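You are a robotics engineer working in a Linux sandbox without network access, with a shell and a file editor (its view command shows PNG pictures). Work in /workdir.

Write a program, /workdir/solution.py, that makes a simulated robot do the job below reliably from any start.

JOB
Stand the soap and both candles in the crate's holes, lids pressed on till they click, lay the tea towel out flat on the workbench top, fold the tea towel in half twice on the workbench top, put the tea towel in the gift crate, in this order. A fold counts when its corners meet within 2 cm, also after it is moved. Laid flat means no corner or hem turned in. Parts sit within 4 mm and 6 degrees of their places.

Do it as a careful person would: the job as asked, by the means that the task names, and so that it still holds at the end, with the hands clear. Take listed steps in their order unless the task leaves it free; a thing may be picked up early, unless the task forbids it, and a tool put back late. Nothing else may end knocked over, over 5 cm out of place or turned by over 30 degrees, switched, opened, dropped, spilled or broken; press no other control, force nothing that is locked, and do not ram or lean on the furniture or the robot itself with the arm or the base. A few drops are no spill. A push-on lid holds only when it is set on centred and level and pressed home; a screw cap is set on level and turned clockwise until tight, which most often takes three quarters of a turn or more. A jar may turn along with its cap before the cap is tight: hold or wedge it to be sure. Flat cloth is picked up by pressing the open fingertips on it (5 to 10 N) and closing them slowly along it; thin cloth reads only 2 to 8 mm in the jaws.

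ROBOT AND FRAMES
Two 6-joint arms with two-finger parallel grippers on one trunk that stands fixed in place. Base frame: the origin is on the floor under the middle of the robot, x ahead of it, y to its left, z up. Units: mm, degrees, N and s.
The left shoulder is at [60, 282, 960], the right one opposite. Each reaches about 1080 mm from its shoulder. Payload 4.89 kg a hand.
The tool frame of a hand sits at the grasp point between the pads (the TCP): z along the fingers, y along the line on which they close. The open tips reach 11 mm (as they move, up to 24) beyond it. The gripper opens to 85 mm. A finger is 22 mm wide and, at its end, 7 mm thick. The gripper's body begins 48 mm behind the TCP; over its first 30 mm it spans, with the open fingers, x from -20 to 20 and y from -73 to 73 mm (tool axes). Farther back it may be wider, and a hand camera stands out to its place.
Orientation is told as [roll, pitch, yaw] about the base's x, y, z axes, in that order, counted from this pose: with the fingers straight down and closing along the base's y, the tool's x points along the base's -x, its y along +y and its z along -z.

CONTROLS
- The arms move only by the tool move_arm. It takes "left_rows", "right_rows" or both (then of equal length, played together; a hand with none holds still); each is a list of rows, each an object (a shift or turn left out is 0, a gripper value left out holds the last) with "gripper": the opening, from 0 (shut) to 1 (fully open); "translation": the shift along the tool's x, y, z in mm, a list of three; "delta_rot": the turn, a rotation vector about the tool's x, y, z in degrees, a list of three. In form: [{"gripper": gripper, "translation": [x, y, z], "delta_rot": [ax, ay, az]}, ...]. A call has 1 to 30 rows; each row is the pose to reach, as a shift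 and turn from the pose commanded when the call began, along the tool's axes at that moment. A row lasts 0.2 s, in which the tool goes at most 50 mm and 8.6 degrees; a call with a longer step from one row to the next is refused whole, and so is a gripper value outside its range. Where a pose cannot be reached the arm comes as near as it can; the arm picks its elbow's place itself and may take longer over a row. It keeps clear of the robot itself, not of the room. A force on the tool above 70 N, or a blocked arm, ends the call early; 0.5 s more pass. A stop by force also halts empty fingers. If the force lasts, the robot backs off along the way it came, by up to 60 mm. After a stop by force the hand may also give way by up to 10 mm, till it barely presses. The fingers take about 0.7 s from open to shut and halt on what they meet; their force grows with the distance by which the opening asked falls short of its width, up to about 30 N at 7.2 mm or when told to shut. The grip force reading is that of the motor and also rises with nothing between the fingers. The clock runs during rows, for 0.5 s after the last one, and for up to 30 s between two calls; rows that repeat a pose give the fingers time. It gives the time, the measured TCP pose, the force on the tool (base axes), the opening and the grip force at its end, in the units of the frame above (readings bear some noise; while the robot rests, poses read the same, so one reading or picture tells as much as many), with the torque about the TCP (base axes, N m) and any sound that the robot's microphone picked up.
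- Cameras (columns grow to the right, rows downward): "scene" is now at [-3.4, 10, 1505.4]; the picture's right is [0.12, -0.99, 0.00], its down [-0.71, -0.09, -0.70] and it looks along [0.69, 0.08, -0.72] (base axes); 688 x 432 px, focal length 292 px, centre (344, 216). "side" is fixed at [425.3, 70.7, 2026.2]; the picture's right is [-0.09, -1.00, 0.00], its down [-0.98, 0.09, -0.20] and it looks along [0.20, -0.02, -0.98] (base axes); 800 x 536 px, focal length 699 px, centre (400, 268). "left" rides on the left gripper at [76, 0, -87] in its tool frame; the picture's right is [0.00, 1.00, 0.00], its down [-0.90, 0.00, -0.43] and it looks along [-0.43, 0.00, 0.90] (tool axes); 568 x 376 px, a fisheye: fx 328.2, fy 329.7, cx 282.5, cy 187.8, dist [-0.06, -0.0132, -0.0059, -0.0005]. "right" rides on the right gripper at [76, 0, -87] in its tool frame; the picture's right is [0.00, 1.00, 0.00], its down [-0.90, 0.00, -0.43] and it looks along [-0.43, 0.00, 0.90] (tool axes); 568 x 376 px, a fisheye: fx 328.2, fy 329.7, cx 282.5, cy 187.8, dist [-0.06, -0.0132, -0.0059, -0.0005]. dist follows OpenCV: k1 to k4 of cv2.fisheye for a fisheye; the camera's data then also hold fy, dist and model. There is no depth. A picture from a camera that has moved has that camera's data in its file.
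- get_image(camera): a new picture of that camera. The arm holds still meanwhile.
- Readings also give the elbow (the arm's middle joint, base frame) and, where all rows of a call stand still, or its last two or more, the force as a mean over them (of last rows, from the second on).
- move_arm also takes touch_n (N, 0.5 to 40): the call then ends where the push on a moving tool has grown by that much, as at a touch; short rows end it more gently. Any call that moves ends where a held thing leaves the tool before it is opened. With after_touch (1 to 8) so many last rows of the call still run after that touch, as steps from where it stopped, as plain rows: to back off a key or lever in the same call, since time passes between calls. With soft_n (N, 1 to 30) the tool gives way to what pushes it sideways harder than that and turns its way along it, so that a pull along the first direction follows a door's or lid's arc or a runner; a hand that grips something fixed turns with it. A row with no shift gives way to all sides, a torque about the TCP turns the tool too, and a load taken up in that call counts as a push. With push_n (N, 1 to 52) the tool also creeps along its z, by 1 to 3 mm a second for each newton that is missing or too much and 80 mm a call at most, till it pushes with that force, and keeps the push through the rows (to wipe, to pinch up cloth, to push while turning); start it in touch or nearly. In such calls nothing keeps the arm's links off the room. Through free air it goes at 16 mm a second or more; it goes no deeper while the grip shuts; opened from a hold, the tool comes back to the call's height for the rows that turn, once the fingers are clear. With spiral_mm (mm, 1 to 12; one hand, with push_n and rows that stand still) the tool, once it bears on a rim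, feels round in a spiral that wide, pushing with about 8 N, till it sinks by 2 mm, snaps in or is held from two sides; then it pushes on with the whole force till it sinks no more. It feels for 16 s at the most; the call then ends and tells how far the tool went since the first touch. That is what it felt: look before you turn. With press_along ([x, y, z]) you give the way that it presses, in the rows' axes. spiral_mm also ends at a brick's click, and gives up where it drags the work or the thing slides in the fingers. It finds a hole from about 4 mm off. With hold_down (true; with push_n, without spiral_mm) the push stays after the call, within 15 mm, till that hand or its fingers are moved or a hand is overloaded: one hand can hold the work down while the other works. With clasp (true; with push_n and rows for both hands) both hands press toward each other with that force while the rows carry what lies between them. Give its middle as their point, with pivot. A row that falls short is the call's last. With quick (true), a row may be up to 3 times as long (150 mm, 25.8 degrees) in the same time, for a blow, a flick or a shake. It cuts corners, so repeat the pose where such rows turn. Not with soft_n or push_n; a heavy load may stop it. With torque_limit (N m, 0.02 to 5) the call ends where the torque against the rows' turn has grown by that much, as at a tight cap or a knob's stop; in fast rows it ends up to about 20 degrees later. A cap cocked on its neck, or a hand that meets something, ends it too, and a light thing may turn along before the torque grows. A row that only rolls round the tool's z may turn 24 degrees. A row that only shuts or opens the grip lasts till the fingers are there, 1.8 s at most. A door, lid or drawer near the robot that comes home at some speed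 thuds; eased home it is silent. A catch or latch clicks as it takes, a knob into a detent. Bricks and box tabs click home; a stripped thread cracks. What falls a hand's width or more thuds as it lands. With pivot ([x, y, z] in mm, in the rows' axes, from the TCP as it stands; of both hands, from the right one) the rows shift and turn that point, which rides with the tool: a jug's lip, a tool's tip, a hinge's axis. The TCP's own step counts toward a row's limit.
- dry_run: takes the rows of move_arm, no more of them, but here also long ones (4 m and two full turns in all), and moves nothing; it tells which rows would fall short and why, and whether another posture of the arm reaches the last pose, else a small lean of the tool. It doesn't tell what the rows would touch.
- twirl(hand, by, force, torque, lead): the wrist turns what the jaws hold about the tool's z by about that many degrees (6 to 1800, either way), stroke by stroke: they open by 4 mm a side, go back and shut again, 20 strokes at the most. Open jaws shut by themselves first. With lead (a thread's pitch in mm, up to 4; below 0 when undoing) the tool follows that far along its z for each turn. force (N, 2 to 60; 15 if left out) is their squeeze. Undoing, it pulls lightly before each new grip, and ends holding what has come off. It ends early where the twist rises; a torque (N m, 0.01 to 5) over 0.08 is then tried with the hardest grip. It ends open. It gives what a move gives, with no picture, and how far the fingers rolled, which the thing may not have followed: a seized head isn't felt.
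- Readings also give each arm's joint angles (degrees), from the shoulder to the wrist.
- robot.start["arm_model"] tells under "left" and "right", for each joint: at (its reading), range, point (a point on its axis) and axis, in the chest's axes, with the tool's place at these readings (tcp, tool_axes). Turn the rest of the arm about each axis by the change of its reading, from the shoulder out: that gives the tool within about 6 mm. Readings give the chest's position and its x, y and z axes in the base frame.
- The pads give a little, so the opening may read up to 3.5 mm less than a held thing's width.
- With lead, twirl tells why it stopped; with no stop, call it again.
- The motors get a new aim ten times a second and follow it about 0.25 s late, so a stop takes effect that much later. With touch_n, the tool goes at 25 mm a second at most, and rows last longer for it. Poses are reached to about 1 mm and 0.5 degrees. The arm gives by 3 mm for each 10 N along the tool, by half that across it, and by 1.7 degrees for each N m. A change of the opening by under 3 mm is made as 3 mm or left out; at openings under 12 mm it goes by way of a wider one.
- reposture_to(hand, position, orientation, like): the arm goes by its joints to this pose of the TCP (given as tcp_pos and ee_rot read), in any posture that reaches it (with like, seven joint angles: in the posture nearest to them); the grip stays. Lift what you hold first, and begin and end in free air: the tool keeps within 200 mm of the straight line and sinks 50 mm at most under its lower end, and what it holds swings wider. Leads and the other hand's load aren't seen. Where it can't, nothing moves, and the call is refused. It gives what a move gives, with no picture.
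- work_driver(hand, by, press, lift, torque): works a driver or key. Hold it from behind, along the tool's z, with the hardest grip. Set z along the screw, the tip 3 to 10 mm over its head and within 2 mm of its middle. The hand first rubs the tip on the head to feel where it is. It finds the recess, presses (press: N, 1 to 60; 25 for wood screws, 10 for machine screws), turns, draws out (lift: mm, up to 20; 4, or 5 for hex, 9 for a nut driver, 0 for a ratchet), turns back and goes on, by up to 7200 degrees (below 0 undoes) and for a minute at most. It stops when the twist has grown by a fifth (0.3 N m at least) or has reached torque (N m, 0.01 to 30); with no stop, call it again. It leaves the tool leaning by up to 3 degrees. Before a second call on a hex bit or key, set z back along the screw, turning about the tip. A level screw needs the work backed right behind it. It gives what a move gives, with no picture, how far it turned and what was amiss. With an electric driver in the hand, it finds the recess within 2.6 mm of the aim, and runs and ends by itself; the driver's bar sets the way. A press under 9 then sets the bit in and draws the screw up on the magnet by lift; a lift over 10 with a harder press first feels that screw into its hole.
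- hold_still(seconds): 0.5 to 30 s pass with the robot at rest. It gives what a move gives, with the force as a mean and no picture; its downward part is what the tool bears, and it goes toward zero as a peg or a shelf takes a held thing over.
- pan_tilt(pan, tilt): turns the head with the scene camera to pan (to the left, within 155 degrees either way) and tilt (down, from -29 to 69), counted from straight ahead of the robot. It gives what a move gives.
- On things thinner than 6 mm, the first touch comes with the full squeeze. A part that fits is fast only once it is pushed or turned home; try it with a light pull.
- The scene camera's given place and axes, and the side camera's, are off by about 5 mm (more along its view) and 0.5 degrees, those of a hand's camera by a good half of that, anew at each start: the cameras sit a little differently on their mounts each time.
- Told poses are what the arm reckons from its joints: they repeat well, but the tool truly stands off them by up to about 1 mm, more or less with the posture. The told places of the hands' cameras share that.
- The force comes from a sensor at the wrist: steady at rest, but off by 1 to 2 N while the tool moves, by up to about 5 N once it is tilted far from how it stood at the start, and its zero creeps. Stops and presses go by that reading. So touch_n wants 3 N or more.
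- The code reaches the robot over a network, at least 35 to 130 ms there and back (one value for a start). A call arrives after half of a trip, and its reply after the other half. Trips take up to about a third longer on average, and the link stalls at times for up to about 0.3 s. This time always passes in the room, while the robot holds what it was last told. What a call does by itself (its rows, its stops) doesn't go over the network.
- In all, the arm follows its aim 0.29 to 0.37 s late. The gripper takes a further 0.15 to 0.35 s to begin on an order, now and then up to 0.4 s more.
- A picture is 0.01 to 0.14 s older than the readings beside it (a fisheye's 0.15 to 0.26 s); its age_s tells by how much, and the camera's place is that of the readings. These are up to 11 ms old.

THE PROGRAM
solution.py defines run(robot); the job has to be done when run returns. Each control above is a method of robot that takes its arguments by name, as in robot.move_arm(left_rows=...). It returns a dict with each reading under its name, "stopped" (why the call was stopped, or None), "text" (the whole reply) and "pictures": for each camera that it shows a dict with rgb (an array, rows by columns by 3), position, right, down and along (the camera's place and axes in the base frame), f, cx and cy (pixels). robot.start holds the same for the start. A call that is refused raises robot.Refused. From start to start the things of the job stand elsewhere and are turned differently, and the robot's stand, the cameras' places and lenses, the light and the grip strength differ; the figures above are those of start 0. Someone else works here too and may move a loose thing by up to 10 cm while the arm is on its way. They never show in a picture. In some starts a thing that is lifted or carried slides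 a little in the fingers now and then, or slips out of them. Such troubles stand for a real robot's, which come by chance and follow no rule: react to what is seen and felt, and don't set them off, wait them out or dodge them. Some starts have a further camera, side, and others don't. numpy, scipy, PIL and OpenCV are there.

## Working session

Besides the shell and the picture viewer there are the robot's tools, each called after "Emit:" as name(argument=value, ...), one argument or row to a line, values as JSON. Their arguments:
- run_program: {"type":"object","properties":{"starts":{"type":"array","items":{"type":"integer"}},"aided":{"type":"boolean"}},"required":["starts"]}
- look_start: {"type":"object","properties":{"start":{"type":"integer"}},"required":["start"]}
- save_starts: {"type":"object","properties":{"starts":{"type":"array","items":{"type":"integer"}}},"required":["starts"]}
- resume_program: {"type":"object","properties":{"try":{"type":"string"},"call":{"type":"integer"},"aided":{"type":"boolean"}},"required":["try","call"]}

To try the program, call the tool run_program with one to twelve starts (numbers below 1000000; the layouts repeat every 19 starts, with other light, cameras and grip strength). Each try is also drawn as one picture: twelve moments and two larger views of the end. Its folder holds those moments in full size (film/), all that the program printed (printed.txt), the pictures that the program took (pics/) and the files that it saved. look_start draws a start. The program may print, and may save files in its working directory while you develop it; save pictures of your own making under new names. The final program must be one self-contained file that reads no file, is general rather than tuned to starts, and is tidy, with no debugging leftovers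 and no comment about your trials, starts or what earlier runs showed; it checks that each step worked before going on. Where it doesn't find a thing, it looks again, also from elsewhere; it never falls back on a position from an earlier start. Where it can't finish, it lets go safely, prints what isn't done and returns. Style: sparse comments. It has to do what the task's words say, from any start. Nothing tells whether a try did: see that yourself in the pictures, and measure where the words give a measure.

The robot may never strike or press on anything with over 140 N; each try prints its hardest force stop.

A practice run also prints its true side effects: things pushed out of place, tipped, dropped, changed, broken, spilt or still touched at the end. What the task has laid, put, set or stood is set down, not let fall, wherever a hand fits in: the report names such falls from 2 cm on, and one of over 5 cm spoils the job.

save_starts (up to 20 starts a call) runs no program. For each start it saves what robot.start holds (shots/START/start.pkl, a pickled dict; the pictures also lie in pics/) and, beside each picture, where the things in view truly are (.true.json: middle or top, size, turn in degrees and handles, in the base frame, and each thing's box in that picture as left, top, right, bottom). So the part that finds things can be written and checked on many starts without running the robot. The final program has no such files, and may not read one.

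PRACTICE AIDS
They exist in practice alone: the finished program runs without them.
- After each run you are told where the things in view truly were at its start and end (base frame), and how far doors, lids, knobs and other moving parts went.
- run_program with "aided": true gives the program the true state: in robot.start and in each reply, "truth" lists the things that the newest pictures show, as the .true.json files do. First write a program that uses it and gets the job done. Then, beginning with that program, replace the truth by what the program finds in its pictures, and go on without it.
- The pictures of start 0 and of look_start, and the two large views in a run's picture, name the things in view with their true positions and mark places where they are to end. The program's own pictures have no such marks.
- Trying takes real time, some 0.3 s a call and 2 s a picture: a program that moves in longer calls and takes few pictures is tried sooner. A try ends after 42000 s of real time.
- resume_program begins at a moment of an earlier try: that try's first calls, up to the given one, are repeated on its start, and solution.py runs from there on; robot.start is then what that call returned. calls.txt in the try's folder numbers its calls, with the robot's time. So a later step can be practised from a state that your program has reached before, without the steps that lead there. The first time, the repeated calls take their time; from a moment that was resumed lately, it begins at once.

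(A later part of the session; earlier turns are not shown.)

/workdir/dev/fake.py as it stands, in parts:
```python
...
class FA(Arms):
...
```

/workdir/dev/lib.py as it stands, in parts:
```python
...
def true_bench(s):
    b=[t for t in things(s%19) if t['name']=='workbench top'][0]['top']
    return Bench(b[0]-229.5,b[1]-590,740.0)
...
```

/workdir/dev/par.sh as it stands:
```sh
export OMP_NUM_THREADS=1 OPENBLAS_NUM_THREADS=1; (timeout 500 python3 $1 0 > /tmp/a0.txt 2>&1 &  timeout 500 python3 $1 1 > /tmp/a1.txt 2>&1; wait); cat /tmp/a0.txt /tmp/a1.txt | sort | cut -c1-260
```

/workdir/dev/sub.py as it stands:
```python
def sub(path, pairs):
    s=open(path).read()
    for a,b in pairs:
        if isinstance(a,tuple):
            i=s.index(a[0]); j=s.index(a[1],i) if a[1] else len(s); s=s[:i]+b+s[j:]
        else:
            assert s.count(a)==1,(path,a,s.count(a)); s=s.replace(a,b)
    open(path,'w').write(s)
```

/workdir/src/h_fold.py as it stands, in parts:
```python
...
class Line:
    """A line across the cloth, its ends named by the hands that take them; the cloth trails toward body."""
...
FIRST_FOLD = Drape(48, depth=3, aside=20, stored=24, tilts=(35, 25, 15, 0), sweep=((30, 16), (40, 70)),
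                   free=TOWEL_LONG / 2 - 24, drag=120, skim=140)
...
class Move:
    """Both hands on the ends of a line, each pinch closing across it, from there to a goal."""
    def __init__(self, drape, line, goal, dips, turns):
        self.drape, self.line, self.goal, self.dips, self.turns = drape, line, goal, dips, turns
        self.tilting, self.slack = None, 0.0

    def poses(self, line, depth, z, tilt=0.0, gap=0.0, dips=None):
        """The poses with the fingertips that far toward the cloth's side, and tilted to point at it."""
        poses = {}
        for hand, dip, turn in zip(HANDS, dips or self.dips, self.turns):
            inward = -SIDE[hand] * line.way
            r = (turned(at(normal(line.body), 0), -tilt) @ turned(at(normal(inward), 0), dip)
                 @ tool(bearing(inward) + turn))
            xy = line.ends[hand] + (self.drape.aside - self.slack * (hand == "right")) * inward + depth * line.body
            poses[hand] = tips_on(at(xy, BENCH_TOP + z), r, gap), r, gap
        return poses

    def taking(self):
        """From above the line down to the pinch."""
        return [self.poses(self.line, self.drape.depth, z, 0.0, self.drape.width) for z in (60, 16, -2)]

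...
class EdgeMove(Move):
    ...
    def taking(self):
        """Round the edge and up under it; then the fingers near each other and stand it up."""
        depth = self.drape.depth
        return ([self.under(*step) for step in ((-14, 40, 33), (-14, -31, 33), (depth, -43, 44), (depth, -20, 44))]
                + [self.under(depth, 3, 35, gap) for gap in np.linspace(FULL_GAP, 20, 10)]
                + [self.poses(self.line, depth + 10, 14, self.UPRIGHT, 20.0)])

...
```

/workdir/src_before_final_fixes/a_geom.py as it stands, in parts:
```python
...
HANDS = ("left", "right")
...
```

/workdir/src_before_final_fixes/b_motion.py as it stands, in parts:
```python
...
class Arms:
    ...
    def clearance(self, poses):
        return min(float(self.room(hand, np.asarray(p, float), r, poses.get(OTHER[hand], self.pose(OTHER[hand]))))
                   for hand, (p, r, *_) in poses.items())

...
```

```bash
cd /workdir; cat > dev/f1tab.py <<'EOF'
import sys,re,glob,ast,numpy as np
def cs(l): return np.array(ast.literal_eval(l[l.index('[['):l.index(']]')+2]),float)
rows=[]
for d in sorted(glob.glob('/workdir/runs/0[67][0-9]_start*')):
    if int(d.split('/')[-1][:3])<int(sys.argv[1]): continue
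    try: L=open(d+'/log.txt').read().splitlines()
    except: continue
    st=None; bench=None
    for l in L:
        w=l.split()
        if w[2]=='STATE': bench=re.search(r"'bench': \(([^)]*)\)",l).group(1); bench='%.0f,%.0f'%eval(bench)
        if w[2]=='TW' and w[3]=='survey': flat=cs(l)
        if w[2]=='line':
            st=dict(flat=flat,line=''.join(w[3:]),c=w[1]) if np.ptp(flat[:,1])>440 else None
        if st is None: continue
        if w[2]=='slack': st['sl']=w[3]
        if w[2]=='TW' and w[3] in('pinch','hung','down'): st[w[3]]=cs(l)
        if 'down' in st:
            f=st['flat']; mid=f.mean(0); idx={}
            for i,p in enumerate(f): idx[('F' if p[0]<mid[0] else 'B')+('R' if p[1]<mid[1] else 'L')]=i
            dr=lambda k:st['pinch'][idx[k],1]-f[idx[k],1]
            D=st['down']; ef=D[idx['FL']]-D[idx['FR']]; eb=D[idx['BL']]-D[idx['BR']]
            print(d.split('/')[-1].replace('_start',':'),st['c'],bench,st['line'],'sl',st['sl'],'| in F %2.0f %2.0f B %2.0f %2.0f'%(dr('FR'),-dr('FL'),dr('BR'),-dr('BL')),'| L-R F(%3.0f,%3.0f) B(%3.0f,%3.0f)'%(*ef[:2],*eb[:2]),'x0 %.0f'%f[:,0].min())
            st=None
EOF
python3 dev/f1tab.py 62 | sort -k4,4
```

```text
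065:71 c229 417,-426 -1(180,0)(10,-10)(24,35,(20,-10)) sl 4.8 | in F 20 20 B 18 24 | L-R F(-15, 24) B(-15, -6) x0 10
069:87 c306 468,-380 -1(180,0)(10,-10)(24,35,(20,-10)) sl 6.6 | in F 21 19 B 19 22 | L-R F( -7,  2) B( -7, -4) x0 14
065:67 c352 417,-479 -1(180,0)(10,-10)(28,35,(20,-10)) sl 10.4 | in F 18 17 B 20 22 | L-R F(-10,  7) B( -9, -2) x0 12
070:101 c379 417,-430 -1(180,0)(10,-10)(28,35,(20,-10)) sl 4.1 | in F 20 20 B 20 24 | L-R F(-26, 24) B(-24,-10) x0 16
064:49 c494 470,-378 -1(180,0)(10,-10)(36,35,(20,-10)) sl 8.7 | in F 20 20 B 18 22 | L-R F(  4,  2) B(  8, 10) x0 4
064:51 c200 418,-380 -1(180,0)(10,-10)(36,35,(20,-10)) sl 6.8 | in F 18 19 B 18 24 | L-R F( -4,  1) B( -2, -2) x0 8
064:54 c479 568,-480 -178(0,180)(-30,20)(12,35,(-30,30)) sl 4.4 | in F 28 26 B 20 20 | L-R F( 16,-18) B( 18,  0) x0 10
065:76 c374 567,-530 -179(0,180)(-10,10)(24,25,(-10,20)) sl 6.3 | in F 17 23 B 20 21 | L-R F(  9,  1) B( 10, 10) x0 18
065:62 c348 519,-478 -179(0,180)(-10,10)(24,35,(-10,20)) sl 9.1 | in F 18 20 B 18 22 | L-R F( -3,  4) B( -3,  0) x0 9
069:79 c674 466,-480 -179(0,180)(-10,10)(24,35,(-10,20)) sl 10.9 | in F 16 20 B 18 18 | L-R F(  2,  4) B(  2,  4) x0 14
069:94 c462 417,-530 -179(0,180)(-10,10)(24,35,(-10,20)) sl 6.0 | in F 19 20 B 19 22 | L-R F( -7,  4) B( -4,  0) x0 12
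070:100 c391 518,-478 -179(0,180)(-10,10)(28,35,(-10,20)) sl 11.1 | in F 14 20 B 20 22 | L-R F(  2,  0) B( 14, -6) x0 8
070:110 c192 468,-478 -179(0,180)(-10,10)(28,35,(-10,20)) sl 6.8 | in F 16 20 B 20 20 | L-R F( -2,  4) B( -1,  2) x0 8
070:112 c513 468,-528 -179(0,180)(-10,10)(28,35,(-10,20)) sl 4.5 | in F 26 24 B 14 20 | L-R F( -2, 14) B(  3,  2) x0 15
064:47 c355 466,-478 -179(0,180)(-10,10)(36,35,(-10,20)) sl 5.6 | in F 22 24 B 20 22 | L-R F( -2, 10) B(  0, -2) x0 10
065:72 c673 468,-479 -180(0,180)(-10,10)(24,35,(-10,20)) sl 5.8 | in F 18 19 B 19 20 | L-R F( -3,  6) B(-19, 15) x0 15
069:79 c263 466,-480 -180(0,180)(-10,10)(24,35,(-10,20)) sl 8.8 | in F 20 18 B 20 22 | L-R F(  4,  2) B(  8,  4) x0 16
069:80 c310 518,-479 -180(0,180)(-10,10)(24,35,(-10,20)) sl 3.5 | in F 18 19 B 20 22 | L-R F( -6,  5) B(-20, 14) x0 16
069:81 c231 516,-478 -180(0,180)(-10,10)(24,35,(-10,20)) sl 3.3 | in F 18 18 B 20 20 | L-R F( -4,  2) B( -4,  0) x0 17
069:85 c353 470,-479 -180(0,180)(-10,10)(24,35,(-10,20)) sl 5.6 | in F 19 24 B 19 19 | L-R F(-12, 13) B(-10,  0) x0 8
069:94 c666 417,-530 -180(0,180)(-10,10)(24,35,(-10,20)) sl 4.0 | in F 18 20 B 20 22 | L-R F( -7,  6) B( -3, -3) x0 13
064:42 c563 518,-480 -180(0,180)(-10,10)(36,35,(-10,20)) sl 8.4 | in F 18 20 B 22 24 | L-R F( -8, 26) B(-12,  6) x0 10
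064:45 c286 416,-530 -180(0,180)(-10,10)(36,35,(-10,20)) sl 12.7 | in F  9 28 B 21 21 | L-R F( -4, 11) B( -6,  0) x0 16
064:45 c580 416,-530 -180(0,180)(-10,10)(36,35,(-10,20)) sl 8.6 | in F 17 17 B 19 22 | L-R F( 10, -4) B( 14,  2) x0 14
064:47 c595 466,-478 -180(0,180)(-10,10)(36,35,(-10,20)) sl 3.2 | in F 18 24 B 22 20 | L-R F(  2,  2) B(  8, -8) x0 10
070:113 c205 416,-528 -180(0,180)(-10,10)(36,35,(-10,20)) sl 4.4 | in F 18 22 B 18 22 | L-R F(  2,  0) B(  2,  6) x0 18
065:63 c201 418,-428 0(180,0)(10,-10)(24,35,(20,-10)) sl 6.4 | in F 18 16 B 20 22 | L-R F( -8,  4) B( -6,  1) x0 14
065:71 c418 417,-426 0(180,0)(10,-10)(24,35,(20,-10)) sl 5.3 | in F 22 16 B 20 24 | L-R F( -5,  4) B( -2,  2) x0 18
069:82 c207 417,-431 0(180,0)(10,-10)(24,35,(20,-10)) sl 6.2 | in F 27 12 B 19 22 | L-R F( 23,-33) B( 25,  1) x0 11
069:82 c374 417,-431 0(180,0)(10,-10)(24,35,(20,-10)) sl 14.8 | in F  9 29 B 21 21 | L-R F(-15, 31) B(-18,  0) x0 12
069:89 c328 418,-380 0(180,0)(10,-10)(24,35,(20,-10)) sl 5.6 | in F 18 22 B 18 24 | L-R F(  4,  0) B(  4,  4) x0 12
069:90 c174 420,-428 0(180,0)(10,-10)(24,35,(20,-10)) sl 4.0 | in F 20 18 B 18 24 | L-R F(  4,  0) B(  4,  2) x0 7
069:77 c186 519,-378 0(180,0)(10,-10)(36,35,(20,-10)) sl 5.9 | in F 20 18 B 16 24 | L-R F(  1,  0) B(  1,  2) x0 15
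070:96 c225 520,-378 0(180,0)(10,-10)(36,35,(20,-10)) sl 12.9 | in F 18 22 B 30 24 | L-R F( -4,  4) B( -4,  0) x0 12
065:67 c674 417,-479 0(180,0)(10,0)(28,35,(20,0)) sl 6.3 | in F 18 20 B 19 21 | L-R F(  2,  2) B(  1,  1) x0 11
065:69 c464 417,-478 0(180,0)(10,0)(28,35,(20,0)) sl 6.5 | in F 18 22 B 18 24 | L-R F(  0,  0) B(  1,  2) x0 11
064:50 c201 417,-480 0(180,0)(10,0)(36,35,(20,0)) sl 9.3 | in F 18 18 B 18 20 | L-R F(  2,  0) B(  3,  4) x0 14
069:87 c933 468,-380 1(180,0)(10,-10)(24,35,(20,-10)) sl 6.0 | in F 19 19 B 18 23 | L-R F(  0, 10) B(  2,  1) x0 15
065:69 c295 417,-478 1(180,0)(10,-10)(28,35,(20,-10)) sl 4.4 | in F 40 22 B 20 22 | L-R F( 14,-16) B( 17,  0) x0 15
065:58 c191 518,-378 1(180,0)(10,-10)(36,35,(20,-10)) sl 7.1 | in F 20 18 B 16 22 | L-R F(  0,  0) B(  0,  2) x0 12
064:50 c405 417,-480 1(180,0)(10,0)(36,35,(20,0)) sl 8.0 | in F 18 20 B 18 24 | L-R F(  4,  2) B(  8,  6) x0 17
065:73 c206 566,-479 179(0,180)(-10,10)(24,25,(-10,20)) sl 5.9 | in F 19 20 B 19 22 | L-R F( -4,  6) B( -6,  5) x0 12
069:83 c323 417,-530 179(0,180)(-10,10)(24,35,(-10,20)) sl 6.1 | in F 15 20 B 19 23 | L-R F( -5,  8) B( -6,  0) x0 13
069:83 c653 417,-530 179(0,180)(-10,10)(24,35,(-10,20)) sl 5.6 | in F 20 19 B 19 22 | L-R F( -8,  6) B( -4, -2) x0 14
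069:84 c509 519,-479 179(0,180)(-10,10)(24,35,(-10,20)) sl 5.8 | in F 17 21 B 19 20 | L-R F(-10,  4) B( -8, -1) x0 10
070:112 c227 468,-528 179(0,180)(-10,10)(28,35,(-10,20)) sl 5.0 | in F 20 24 B 20 22 | L-R F(-15, 28) B(-16,  0) x0 9
064:41 c185 466,-480 179(0,180)(-10,10)(36,35,(-10,20)) sl 5.5 | in F 18 20 B 20 22 | L-R F( -6,  4) B( -6, -2) x0 18
064:47 c199 466,-478 179(0,180)(-10,10)(36,35,(-10,20)) sl 7.9 | in F 18 22 B 18 24 | L-R F(-10,  6) B(-10, -6) x0 12
070:97 c367 417,-580 179(0,180)(-10,10)(36,35,(-10,20)) sl 7.0 | in F 14 22 B 20 20 | L-R F(-14, 16) B(-15, -2) x0 12
070:95 c309 567,-530 179(0,180)(-20,20)(36,35,(-30,20)) sl 5.4 | in F 20 23 B 20 19 | L-R F(-22, 28) B(-22,  0) x0 16
070:111 c201 566,-480 179(0,180)(-30,20)(12,35,(-30,30)) sl 3.7 | in F 20 24 B 18 20 | L-R F(-20, 50) B(-26, -2) x0 12
065:62 c228 519,-478 180(0,180)(-10,10)(24,35,(-10,20)) sl 8.0 | in F 16 20 B 18 22 | L-R F( -9,  4) B( -7, -4) x0 16
065:72 c194 468,-479 180(0,180)(-10,10)(24,35,(-10,20)) sl 7.0 | in F 17 22 B 17 22 | L-R F( -6,  6) B( -9, -6) x0 15
065:74 c201 468,-530 180(0,180)(-10,10)(24,35,(-10,20)) sl 7.4 | in F 17 19 B 20 20 | L-R F( -1,  1) B(  1,  2) x0 11
065:75 c196 417,-528 180(0,180)(-10,10)(24,35,(-10,20)) sl 9.1 | in F 16 22 B 20 22 | L-R F(  0,  0) B(  2, -2) x0 16
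069:84 c214 519,-479 180(0,180)(-10,10)(24,35,(-10,20)) sl 7.0 | in F 17 24 B 32 22 | L-R F(-17,  7) B(-34,  6) x0 12
069:85 c546 470,-479 180(0,180)(-10,10)(24,35,(-10,20)) sl 9.6 | in F 17 21 B 19 21 | L-R F(-14,  6) B( -8, -4) x0 12
069:85 c747 470,-479 180(0,180)(-10,10)(24,35,(-10,20)) sl 6.4 | in F 18 23 B 19 19 | L-R F( -8,  4) B( -8, -4) x0 14
069:94 c286 417,-530 180(0,180)(-10,10)(24,35,(-10,20)) sl 5.2 | in F 16 22 B 18 23 | L-R F(-14, 28) B(-16,  2) x0 16
070:100 c214 518,-478 180(0,180)(-10,10)(28,35,(-10,20)) sl 4.2 | in F 18 18 B 20 22 | L-R F(-10,  6) B(-12,  0) x0 10
070:98 c203 468,-480 180(0,180)(-10,10)(28,35,(-10,20)) sl 5.2 | in F 16 22 B 20 18 | L-R F( -6,  6) B( -7, -2) x0 13
064:40 c189 417,-578 180(0,180)(-10,10)(36,35,(-10,20)) sl 4.5 | in F 19 18 B 20 21 | L-R F( -2,  2) B( -3,  1) x0 10
064:40 c408 417,-578 180(0,180)(-10,10)(36,35,(-10,20)) sl 6.3 | in F 17 19 B 20 22 | L-R F(-13,  1) B( -6, -1) x0 12
064:46 c192 518,-478 180(0,180)(-10,10)(36,35,(-10,20)) sl 5.7 | in F 18 18 B 22 20 | L-R F( -2,  6) B( -2,  2) x0 16
065:59 c192 417,-580 180(0,180)(-10,10)(36,35,(-10,20)) sl 4.7 | in F 16 22 B 18 20 | L-R F( -3,  4) B( -2, -2) x0 16
064:54 c273 568,-480 180(0,180)(-30,20)(12,35,(-30,30)) sl 5.6 | in F 18 26 B 20 22 | L-R F( 18, -8) B( 18, 10) x0 14
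```

```bash
cd /workdir; cat > dev/pv.py <<'EOF'
import sys,glob,cv2,numpy as np
rows=[]
for a in sys.argv[1:]:
    r,s,c=a.split(':'); c=int(c)
    fs=sorted(glob.glob('runs/%s_start%s/v*.jpg'%(r,s)),key=lambda f:int(f.split('/v')[-1].split('_')[0]))
    fs=[f for f in fs if int(f.split('/v')[-1].split('_')[0])>c][:3]
    ims=[]
    for f in fs:
        im=cv2.imread(f); cv2.putText(im,a+f.split('/')[-1],(5,15),0,0.5,(0,255,0),1); ims.append(im)
    rows.append(np.hstack(ims))
cv2.imwrite('viz/m.png',np.vstack(rows))
EOF
python3 dev/pv.py 070:101:379 065:71:229 069:89:328
```

```text
(no output)
```

View /workdir/viz/m.png

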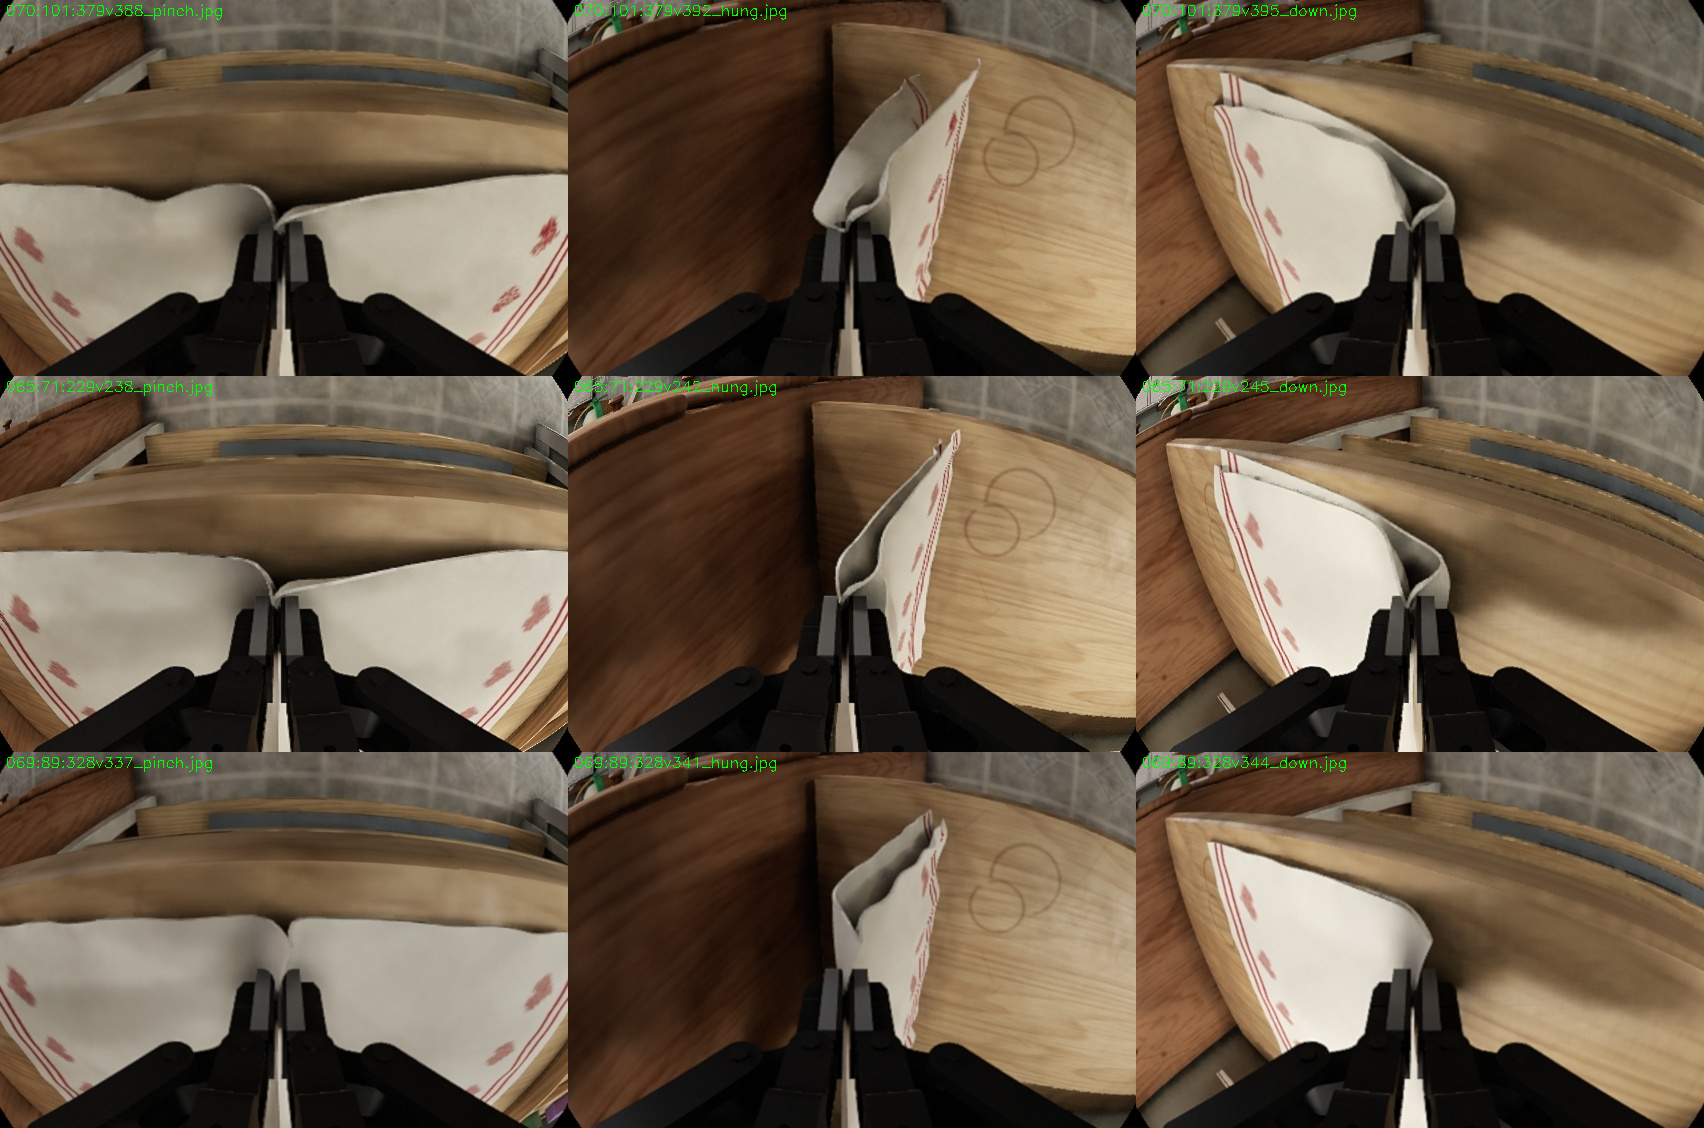

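```bash
cd /workdir; ls runs/070_start95 | grep -v -E "^(shot|v)[0-9]"; python3 dev/f1tab.py 62 > /tmp/f1.txt; cat > dev/pv2.py <<'EOF'
import sys,glob,cv2,numpy as np,re
ims=[]
for l in open('/tmp/f1.txt'):
    w=l.split(); yaw=int(w[3].split('(')[0])
    if (abs(yaw)<90)!=(sys.argv[1]=='F'): continue
    r,s=w[0].split(':'); c=int(w[1][1:])
    fs=sorted(glob.glob('runs/%s_start%s/v*.jpg'%(r,s)),key=lambda f:int(f.split('/v')[-1].split('_')[0]))
    f=[f for f in fs if int(f.split('/v')[-1].split('_')[0])>c][0]
    im=cv2.imread(f)[130:290,170:390]; im=cv2.resize(im,None,fx=1.3,fy=1.3)
    t=l.split('L-R ')[1].replace(' ','').split('x0')[0]
    cv2.putText(im,w[0]+' '+t,(3,15),0,0.5,(0,255,0),1); cv2.putText(im,w[3].split(')')[1],(3,32),0,0.5,(0,255,0),1)
    e=eval(t[1:].split('B')[0]); ims.append((np.hypot(*e),im))
ims=[i for e,i in sorted(ims,key=lambda x:x[0])]
while len(ims)%5: ims.append(ims[0]*0)
cv2.imwrite('viz/m.png',np.vstack([np.hstack(ims[i:i+5]) for i in range(0,len(ims),5)]))
EOF
python3 dev/pv2.py F
```

```text
calls.txt
film
film.png
log.txt
pics
printed.txt
solution.py
```

View /workdir/viz/m.png

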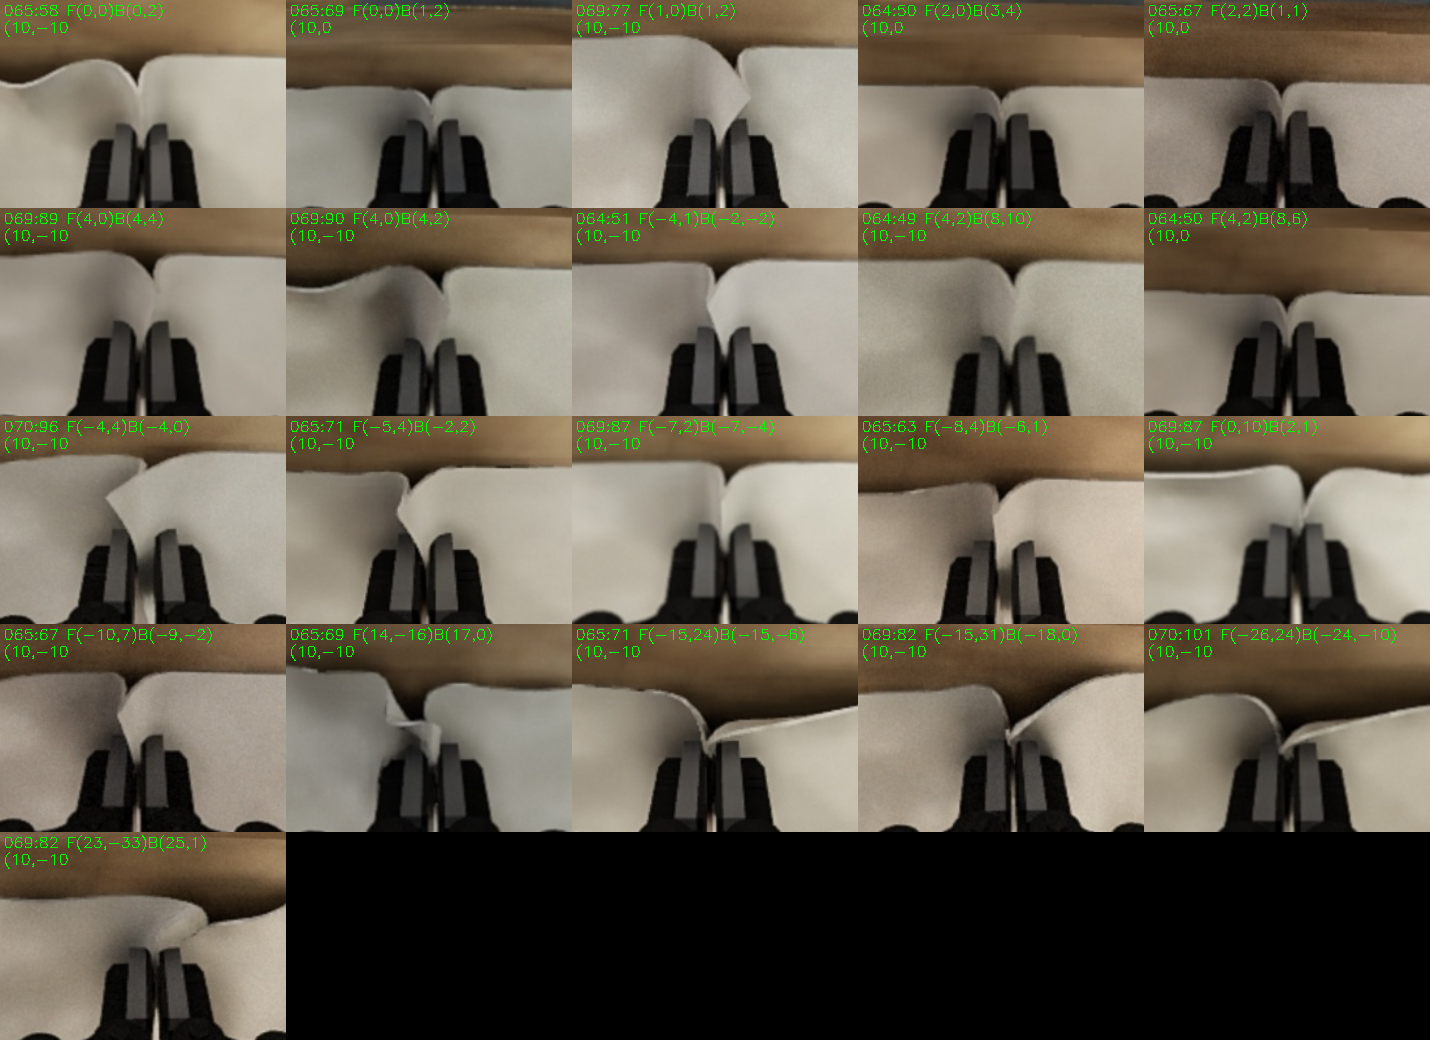

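```bash
cd /workdir; for r in $(ls runs | cut -c1-3 | sort -u); do d=$(ls -d runs/${r}_* | head -1); echo "$r $(grep -h '^FIRST_FOLD' $d/solution.py 2>/dev/null | tail -1| cut -c1-110)"; done | awk 'NF>1' | uniq -f1; python3 dev/pv2.py B
```

```text
031 FIRST_FOLD = Drape(width=48, free=TOWEL_LONG / 2 - 24)
048 FIRST_FOLD = Drape(width=48, free=TOWEL_LONG / 2 - 24, drag=90, skim=110)
051 FIRST_FOLD = Drape(48, depth=3, aside=20, stored=24, tilts=(35, 25, 15, 0), free=TOWEL_LONG / 2 - 24, drag=90,
053 FIRST_FOLD = Drape(48, depth=3, aside=20, stored=24, tilts=(35, 25, 15, 0), sweep=((30, 16), (40, 70)),
```

View /workdir/viz/m.png

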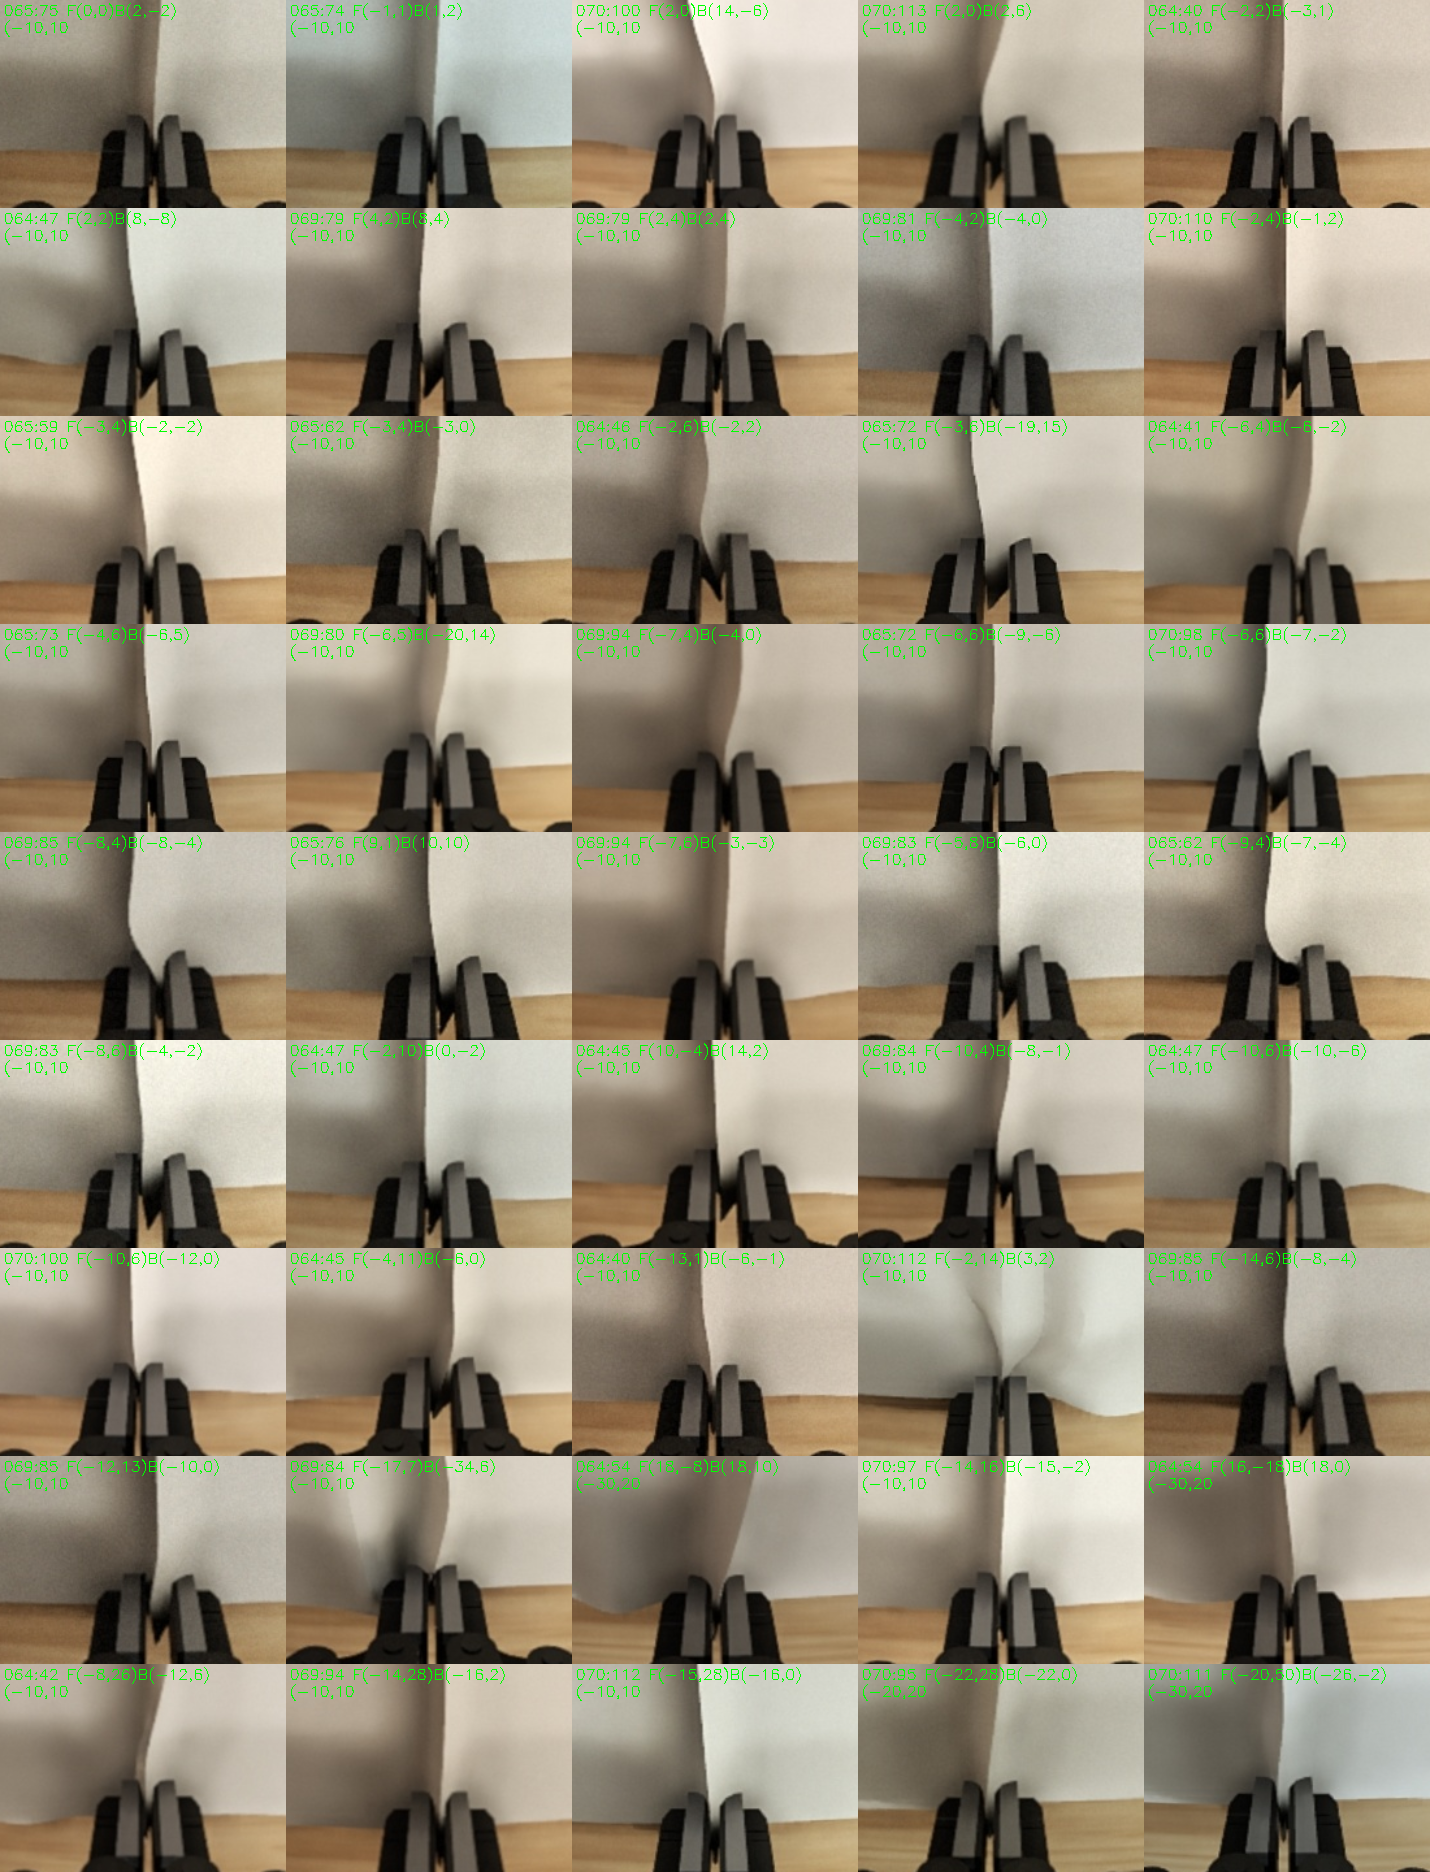

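```bash
cd /workdir; cat > dev/hangtab.py <<'EOF'
import sys,re,glob,ast,numpy as np
def cs(l): return np.array(ast.literal_eval(l[l.index('[['):l.index(']]')+2]),float)
for d in sorted(glob.glob('/workdir/runs/%s_start*'%sys.argv[1])):
    L=open(d+'/log.txt').read().splitlines(); out=[]
    for i,l in enumerate(L):
        w=l.split(' ',3)+['']
        if ' TW hang' in l:
            c=cs(l); D=np.linalg.norm(c-[175,330,570],axis=1); k=D.argmin()
            out.append('\n  %s H%3.0f opp%3.0f adj %3.0f %3.0f'%(w[1],D[k],570-c[(k+2)%4,2],*sorted([570-c[(k+1)%4,2],570-c[(k+3)%4,2]])))
        if w[2]=='end': out.append('len%3.0f'%(570-ast.literal_eval(w[3])[2]) if w[3]!='None' else 'None')
        if ' TW trail' in l: t=cs(l)
        if w[2]=='lowest':
            p=ast.literal_eval(l[l.index('['):l.index(']')+1]); e=np.linalg.norm(t[:,:2]-p,axis=1)+1000*(t[:,2]>25)
            out.append('%s%.0f%s'%('t' if 'True' in l else 'n',e.min(),'-AOA'[(e.argmin()-k)%4]))
        if w[2]=='pinched' and out: out.append('p'+w[3].split()[0][0]+w[3].split()[1][:2])
        if w[2]=='span' and (i+1==len(L) or L[i+1].split()[2] not in('span','shake')): out.append('S%.0f'%float(w[3].split()[0]))
        if ' TW before' in l:
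            c=cs(l); z=np.sort(c[:,2]); out.append('L(%d,%d)'%(*z[:2],))
    print(d[-3:],' '.join(out))
EOF
python3 dev/hangtab.py 070
```

```text
100 
  c122 H 42 opp451 adj  95 420 len434 n88A t1O pr42 
  c154 H 27 opp531 adj 262 435 len564 t4O pl42 pl42 L(17,21) pr42 
  c273 H 32 opp519 adj 272 425 len564 t6O pr42 
  c299 H 22 opp535 adj 271 429 len528 t1O pl42 pr55 L(38,95) pr42 pl42 L(15,16)
101 
  c117 H 41 opp422 adj 190 267 len416 n13O pr55 
  c140 H 12 opp489 adj 140 451 len484 n6A t94A pr42 
  c172 H109 opp461 adj 113 461 len484 t32O pr42 
  c195 H 52 opp502 adj 199 428 len484 t1O pr42 
  c220 H100 opp495 adj 162 447 len476 n6O n14O n4O pr55 
  c258 H 21 opp504 adj 237 415 len508 t2O pl42 pl42 L(20,55) pr42 pl42 L(7,16) pr42 
  c440 H 29 opp523 adj 279 418 len564 t4O pr42 
  c466 H 29 opp506 adj 271 419 len466 n4O n8O n5O pr55 
  c504 H 34 opp498 adj 258 393 len506 t1O pr42 
  c527 H100 opp310 adj 160 166 len310 n4O pr55 
  c550 H 16 opp546 adj 282 447 len548 t1O pl42 pl42 pr42 L(31,202)
102 
  c132 H 33 opp526 adj 242 438 len514 t1O pr42 
  c163 H116 opp496 adj 161 470 len520 t2A pl42 pl42 pl42 L(58,166) pr42 
  c253 H 23 opp520 adj 194 430 len516 t1O pr42 
  c278 H 21 opp495 adj 162 447 len536 n14O n8O n22O pl55 pr55 
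  c328 H120 opp395 adj 202 282 len394 n23O pr55 
  c351 H 27 opp506 adj 213 415 len480 t1O pr42 
  c376 H128 opp499 adj 144 496 len504 n38O n21O n26O pr55 
  c413 H 15 opp485 adj 139 448 len508 t5O pl42 pl42 L(25,135) pr42 pl42 L(15,17)
110 
  c129 H 25 opp551 adj 294 439 len564 t8O pl42 pr42 L(19,20)
111 
  c105 H 12 opp375 adj 214 216 len376 t1O pr42 
  c130 H 27 opp533 adj 252 443 len546 t5O pl42 pl42 L(15,22) pr42 
  c262 H 24 opp517 adj 287 431 len526 t42O pr42 
  c285 H 46 opp521 adj 232 461 len528 t105O pl42 pr42 L(37,137) pr42 
  c353 H 54 opp473 adj 112 454 len492 n10O n10O t62O pr42 
  c390 H113 opp491 adj 160 451 len516 t18O pr42 
  c415 H 72 opp489 adj 206 431 len484 t27O pr42 
  c438 H 46 opp517 adj 222 447 len504 n16O t96O pl42 pr42 L(27,123)
112 
  c116 H 33 opp496 adj 227 417 len450 t1O pr42 
  c141 H 25 opp530 adj 252 443 len544 n90O n42O t3O pl42 pl42 L(17,23) pr42 
  c288 H 29 opp530 adj 284 446 len550 t82O pr42 
  c318 H 45 opp485 adj 169 445 len518 t4O pl42 pl42 L(33,198) pr42 
  c397 H 49 opp510 adj 218 447 len508 n15O n13O n14O pr55 
  c434 H 18 opp503 adj 165 444 len534 n60O t1O pl42 pr42 L(21,26)
113 
  c136 H 35 opp508 adj 240 412 len518 t2O pl42 pr42 L(12,19)
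t95 
  c139 H 30 opp512 adj 234 412 len508 t0O pr42 
  c162 H 38 opp518 adj 222 454 len498 t7O pr42 
  c187 H 37 opp500 adj 251 420 len506 n45O n25O t43O pr42 
  c224 H 45 opp513 adj 235 429 len526 n51O n62O n56O pl55 pl42 L(19,43) pr42 
  c370 H 28 opp267 adj -24 312 len366 n91A pr55 
  c393 H171 opp354 adj 187 344 len356 t3O pr42 
  c418 H 43 opp227 adj  23 149 len296 n180O pr55 
  c441 H165 opp340 adj 168 303 len338 t2O pr42 
  c466 H 26 opp542 adj 269 450 len564 t44O pl42 pl42 L(17,23)
t96 
  c115 H 51 opp511 adj 260 406 len434 t4O pr42 
  c139 H 19 opp540 adj 272 449 len532 n16O n5O t2O pl42 pl42 L(13,20)
t97 
  c114 H 24 opp530 adj 260 424 len522 t37O pl42 pr42 L(30,160) pr55 pr55 pr55 pr55 pr42 
  c234 H 24 opp475 adj 208 431 len528 t1O pl42 pl42 L(19,78) pr42 pl42 L(11,11) pr42 pl42 L(8,12) pr55 
  c418 H183 opp394 adj 254 343 len396 t1O pr42 
  c442 H 26 opp540 adj 258 430 len562 t1O pl42 pl42 L(19,21)
t98 
  c117 H 34 opp516 adj 261 427 len520 n34O n37O n37O pl55 pl42 L(15,21)
t99 
  c104 H 34 opp510 adj 254 418 len528 t65O pl42 pl42 L(17,20) pr55 pr55 
  c205 H 19 opp545 adj 277 444 len518 t1O pl42 pl42 L(11,19) pr42 pl42 pr42 
  c331 H 24 opp533 adj 264 428 len554 t31O pl42 pr42 L(22,64) pr42 pl42 pr42 pl42 pr42 
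  c489 H 22 opp506 adj 229 436 len506 n37O n61O n35O pr55 
  c527 H131 opp479 adj 117 481 len516 n1A n4A t1A pr42 
  c567 H 38 opp521 adj 254 387 len524 n4O t6O pl42
```

```bash
cd /workdir/dev; export PYTHONPATH=.:$PYTHONPATH; cat > ed.py <<'EOF'
from sub import sub
sub('../src/h_fold.py',[
("""        self.tilting, self.slack = None, 0.0

""","""        self.tilting, self.slack = None, 0.0

    def aside(self, hand):
        \"\"\"How far in from the line's end a pinch is; nearer if the fingers' outer edges press, lest the free strip buckle.\"\"\"
        return self.drape.aside - 11 * (self.drape is FIRST_FOLD and self.dips[HANDS.index(hand)] < 0)

"""),
("""(self.drape.aside - self.slack * (hand == "right"))""","""(self.aside(hand) - self.slack * (hand == "right"))"""),
])
EOF
python3 ed.py; cat > f1c.py <<'EOF'
from fake import *
for s in [0,16,2,1,4,6,3,13][int(sys.argv[1])::2]:
    B=true_bench(s); a=FA(B); out=[]
    for y in (320,345):
        F,K=np.array([B.front+14,B.right+y]),np.array([B.front+340,B.right+y])
        for yaw,line,turns in ((0,Line(F,K),(180,0)),(180,Line(K,F,-1),(0,180))):
            o=[]
            for fd,bd in ((0,0),(0,5),(0,10),(-5,10),(-10,10),(-20,20),(-30,20)):
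                m=Move(FIRST_FOLD,line,line,(bd,fd) if yaw==0 else (fd,bd),turns)
                o.append('%4.0f'%min(a.clearance(st) for st in m.taking()))
            out.append('y%d/%d:'%(y,yaw)+''.join(o))
    print(s,round(B.front),round(B.right),*out)
EOF
cd ..; bash dev/par.sh dev/f1c.py
```

```text
0 568 -530 y320/0:-1000-1000-1000-1000-1000-1000-1000 y320/180:  13  18  25  25  25  44  44 y345/0:-1000-1000-1000-1000-1000-1000-1000 y345/180:  13  18  25  25  25  44  44
1 518 -380 y320/0:-1000  18  25  25  25  44  44 y320/180:  13  18  25  25  25  44  44 y345/0:  13  18  25  25  25  44  44 y345/180:  13  18  25  25  25  44  44
13 418 -380 y320/0:  13  18  25  25  25  44  44 y320/180:  13  18  24  24  24  30  30 y345/0:  13  18  25  25  25  44  44 y345/180:  13  18  25  25  25  41  41
16 568 -480 y320/0:-1000-1000-1000-1000-1000-1000-1000 y320/180:  13  18  25  25  25  44  44 y345/0:-1000-1000-1000-1000-1000-1000-1000 y345/180:  13  18  25  25  25  44  44
2 418 -580 y320/0:-1000-1000-1000-1000-1000  44  44 y320/180:  13  18  25  25  25  44  44 y345/0:-1000-1000-1000-1000-1000  44  44 y345/180:  13  18  25  25  25  44  44
3 468 -480 y320/0:-1000-1000  25  25  25  44  44 y320/180:  13  18  25  25  25  44  44 y345/0:-1000  18  25  25  25  44  44 y345/180:  13  18  25  25  25  44  44
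4 518 -480 y320/0:-1000-1000-1000-1000-1000-1000-1000 y320/180:  13  18  25  25  25  44  44 y345/0:-1000-1000-1000-1000-1000  44  44 y345/180:  13  18  25  25  25  44  44
6 418 -430 y320/0:  13  18  25  25  25  44  44 y320/180:  13  18  25  25  25  44  44 y345/0:  13  18  25  25  25  44  44 y345/180:  13  18  25  25  25  44  44
```

```bash
cd /workdir; f(){ awk -v a=$2 -v b=$3 '{c=substr($2,2)+0} c>=a&&c<=b' runs/070_start$1/log.txt | cut -c1-200; echo; }; f 101 196 220; f 101 505 527; f 102 133 163; f 102 352 376; sed -n 40,60p dev/lib.py
```

```text
481 c199 TW trail [[216, 252, 3], [217, 132, 338], [86, 98, 174], [191, 348, 1]] 0.2 384.0
485 c201 lowest [190.7, 346.7] True 36.6
504 c208 take right [190.7, 346.7] True True [-10.3, -5.3]
506 c210 take right [180.4, 341.4] True True [-0.1, -0.3]
513 c213 pinched right 42.0 0 0 2.5
524 c216 shake 12
533 c220 TW hang [[190, 262, 498], [152, 378, 123], [160, 316, 75], [181, 380, 408]] 0.1 586.0
533 c220 end [175.0, 330.0, 94.0]

1292 c508 TW trail [[173, 274, 3], [165, 160, 131], [174, 128, 427], [192, 176, 1]] 0.1 427.0
1297 c510 lowest [174.2, 273.5] True 36.3
1318 c517 take right [174.2, 273.5] True False [-0.9, -2.2]
1325 c520 pinched right 42.0 0 0 8.0
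1336 c523 shake 12
1346 c527 TW hang [[102, 310, 404], [165, 370, 260], [139, 336, 410], [149, 292, 481]] 0.1 588.0
1346 c527 end [157.0, 330.0, 260.0]

283 c136 TW trail [[239, 90, 156], [166, 322, 1], [144, 246, 3], [187, 100, 402]] 0.2 423.0
288 c138 lowest [166.5, 321.8] True 120
310 c146 take right [166.5, 321.8] True False [-12.0, -34.3]
310 c146 TROUBLE the towel is not where it was
310 c147 TW trouble [[307, 126, 12], [147, 290, 1], [152, 212, 3], [259, 114, 33]] 0.3 52.0
317 c151 TW survey [[307, 126, 12], [147, 290, 1], [152, 212, 3], [259, 114, 33]] 0.3 52.0
317 c151 frame [80.8, 48.4] [171.6, 238.2, 214.1, 252.6] skew 11.8 stray 45.2 blunt [64.2, 19.3, 41.3, 6.2] hearts [6.7, 19.8, 24.7, inf]
321 c153 take right [305.1, 235.8] True False [-4.7, -1.6]
333 c156 pinched right 42.0 0 0 3.2
345 c159 shake 12
354 c163 TW hang [[185, 362, 74], [181, 282, 409], [155, 260, 480], [193, 416, 100]] 0.1 582.0
354 c163 end [191.0, 330.0, 50.0]

888 c355 TW trail [[175, 106, 379], [181, 308, 15], [152, 358, 4], [215, 134, 152]] 0.2 400.0
893 c357 lowest [151.8, 357.1] True 35.8
915 c364 take right [151.8, 357.1] True True [-7.9, -10.2]
917 c366 take right [143.8, 346.9] True True [-0.1, 0.2]
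929 c369 pinched right 42.0 0 0 1.9
940 c372 shake 12
950 c376 TW hang [[149, 368, 74], [181, 312, 443], [159, 412, 426], [207, 294, 71]] 0.1 566.0
950 c376 end [221.0, 330.0, 66.0]

def saved(run,k):
    d=pickle.load(open(f'/workdir/runs/{run}/shot{k:03d}.pkl','rb')); sh=Shot.__new__(Shot); sh.__dict__.update(d['sh']); sh._clear=sh._layers=None
    return sh,(Bench(*d['bench'],740.0) if d['bench'] else None)
def true_crate(s):
    c=[t for t in things(s%19) if t['name']=='gift crate' and 'centre' in t][0]; return Crate(c['centre'][:2],c['yaw'])
```

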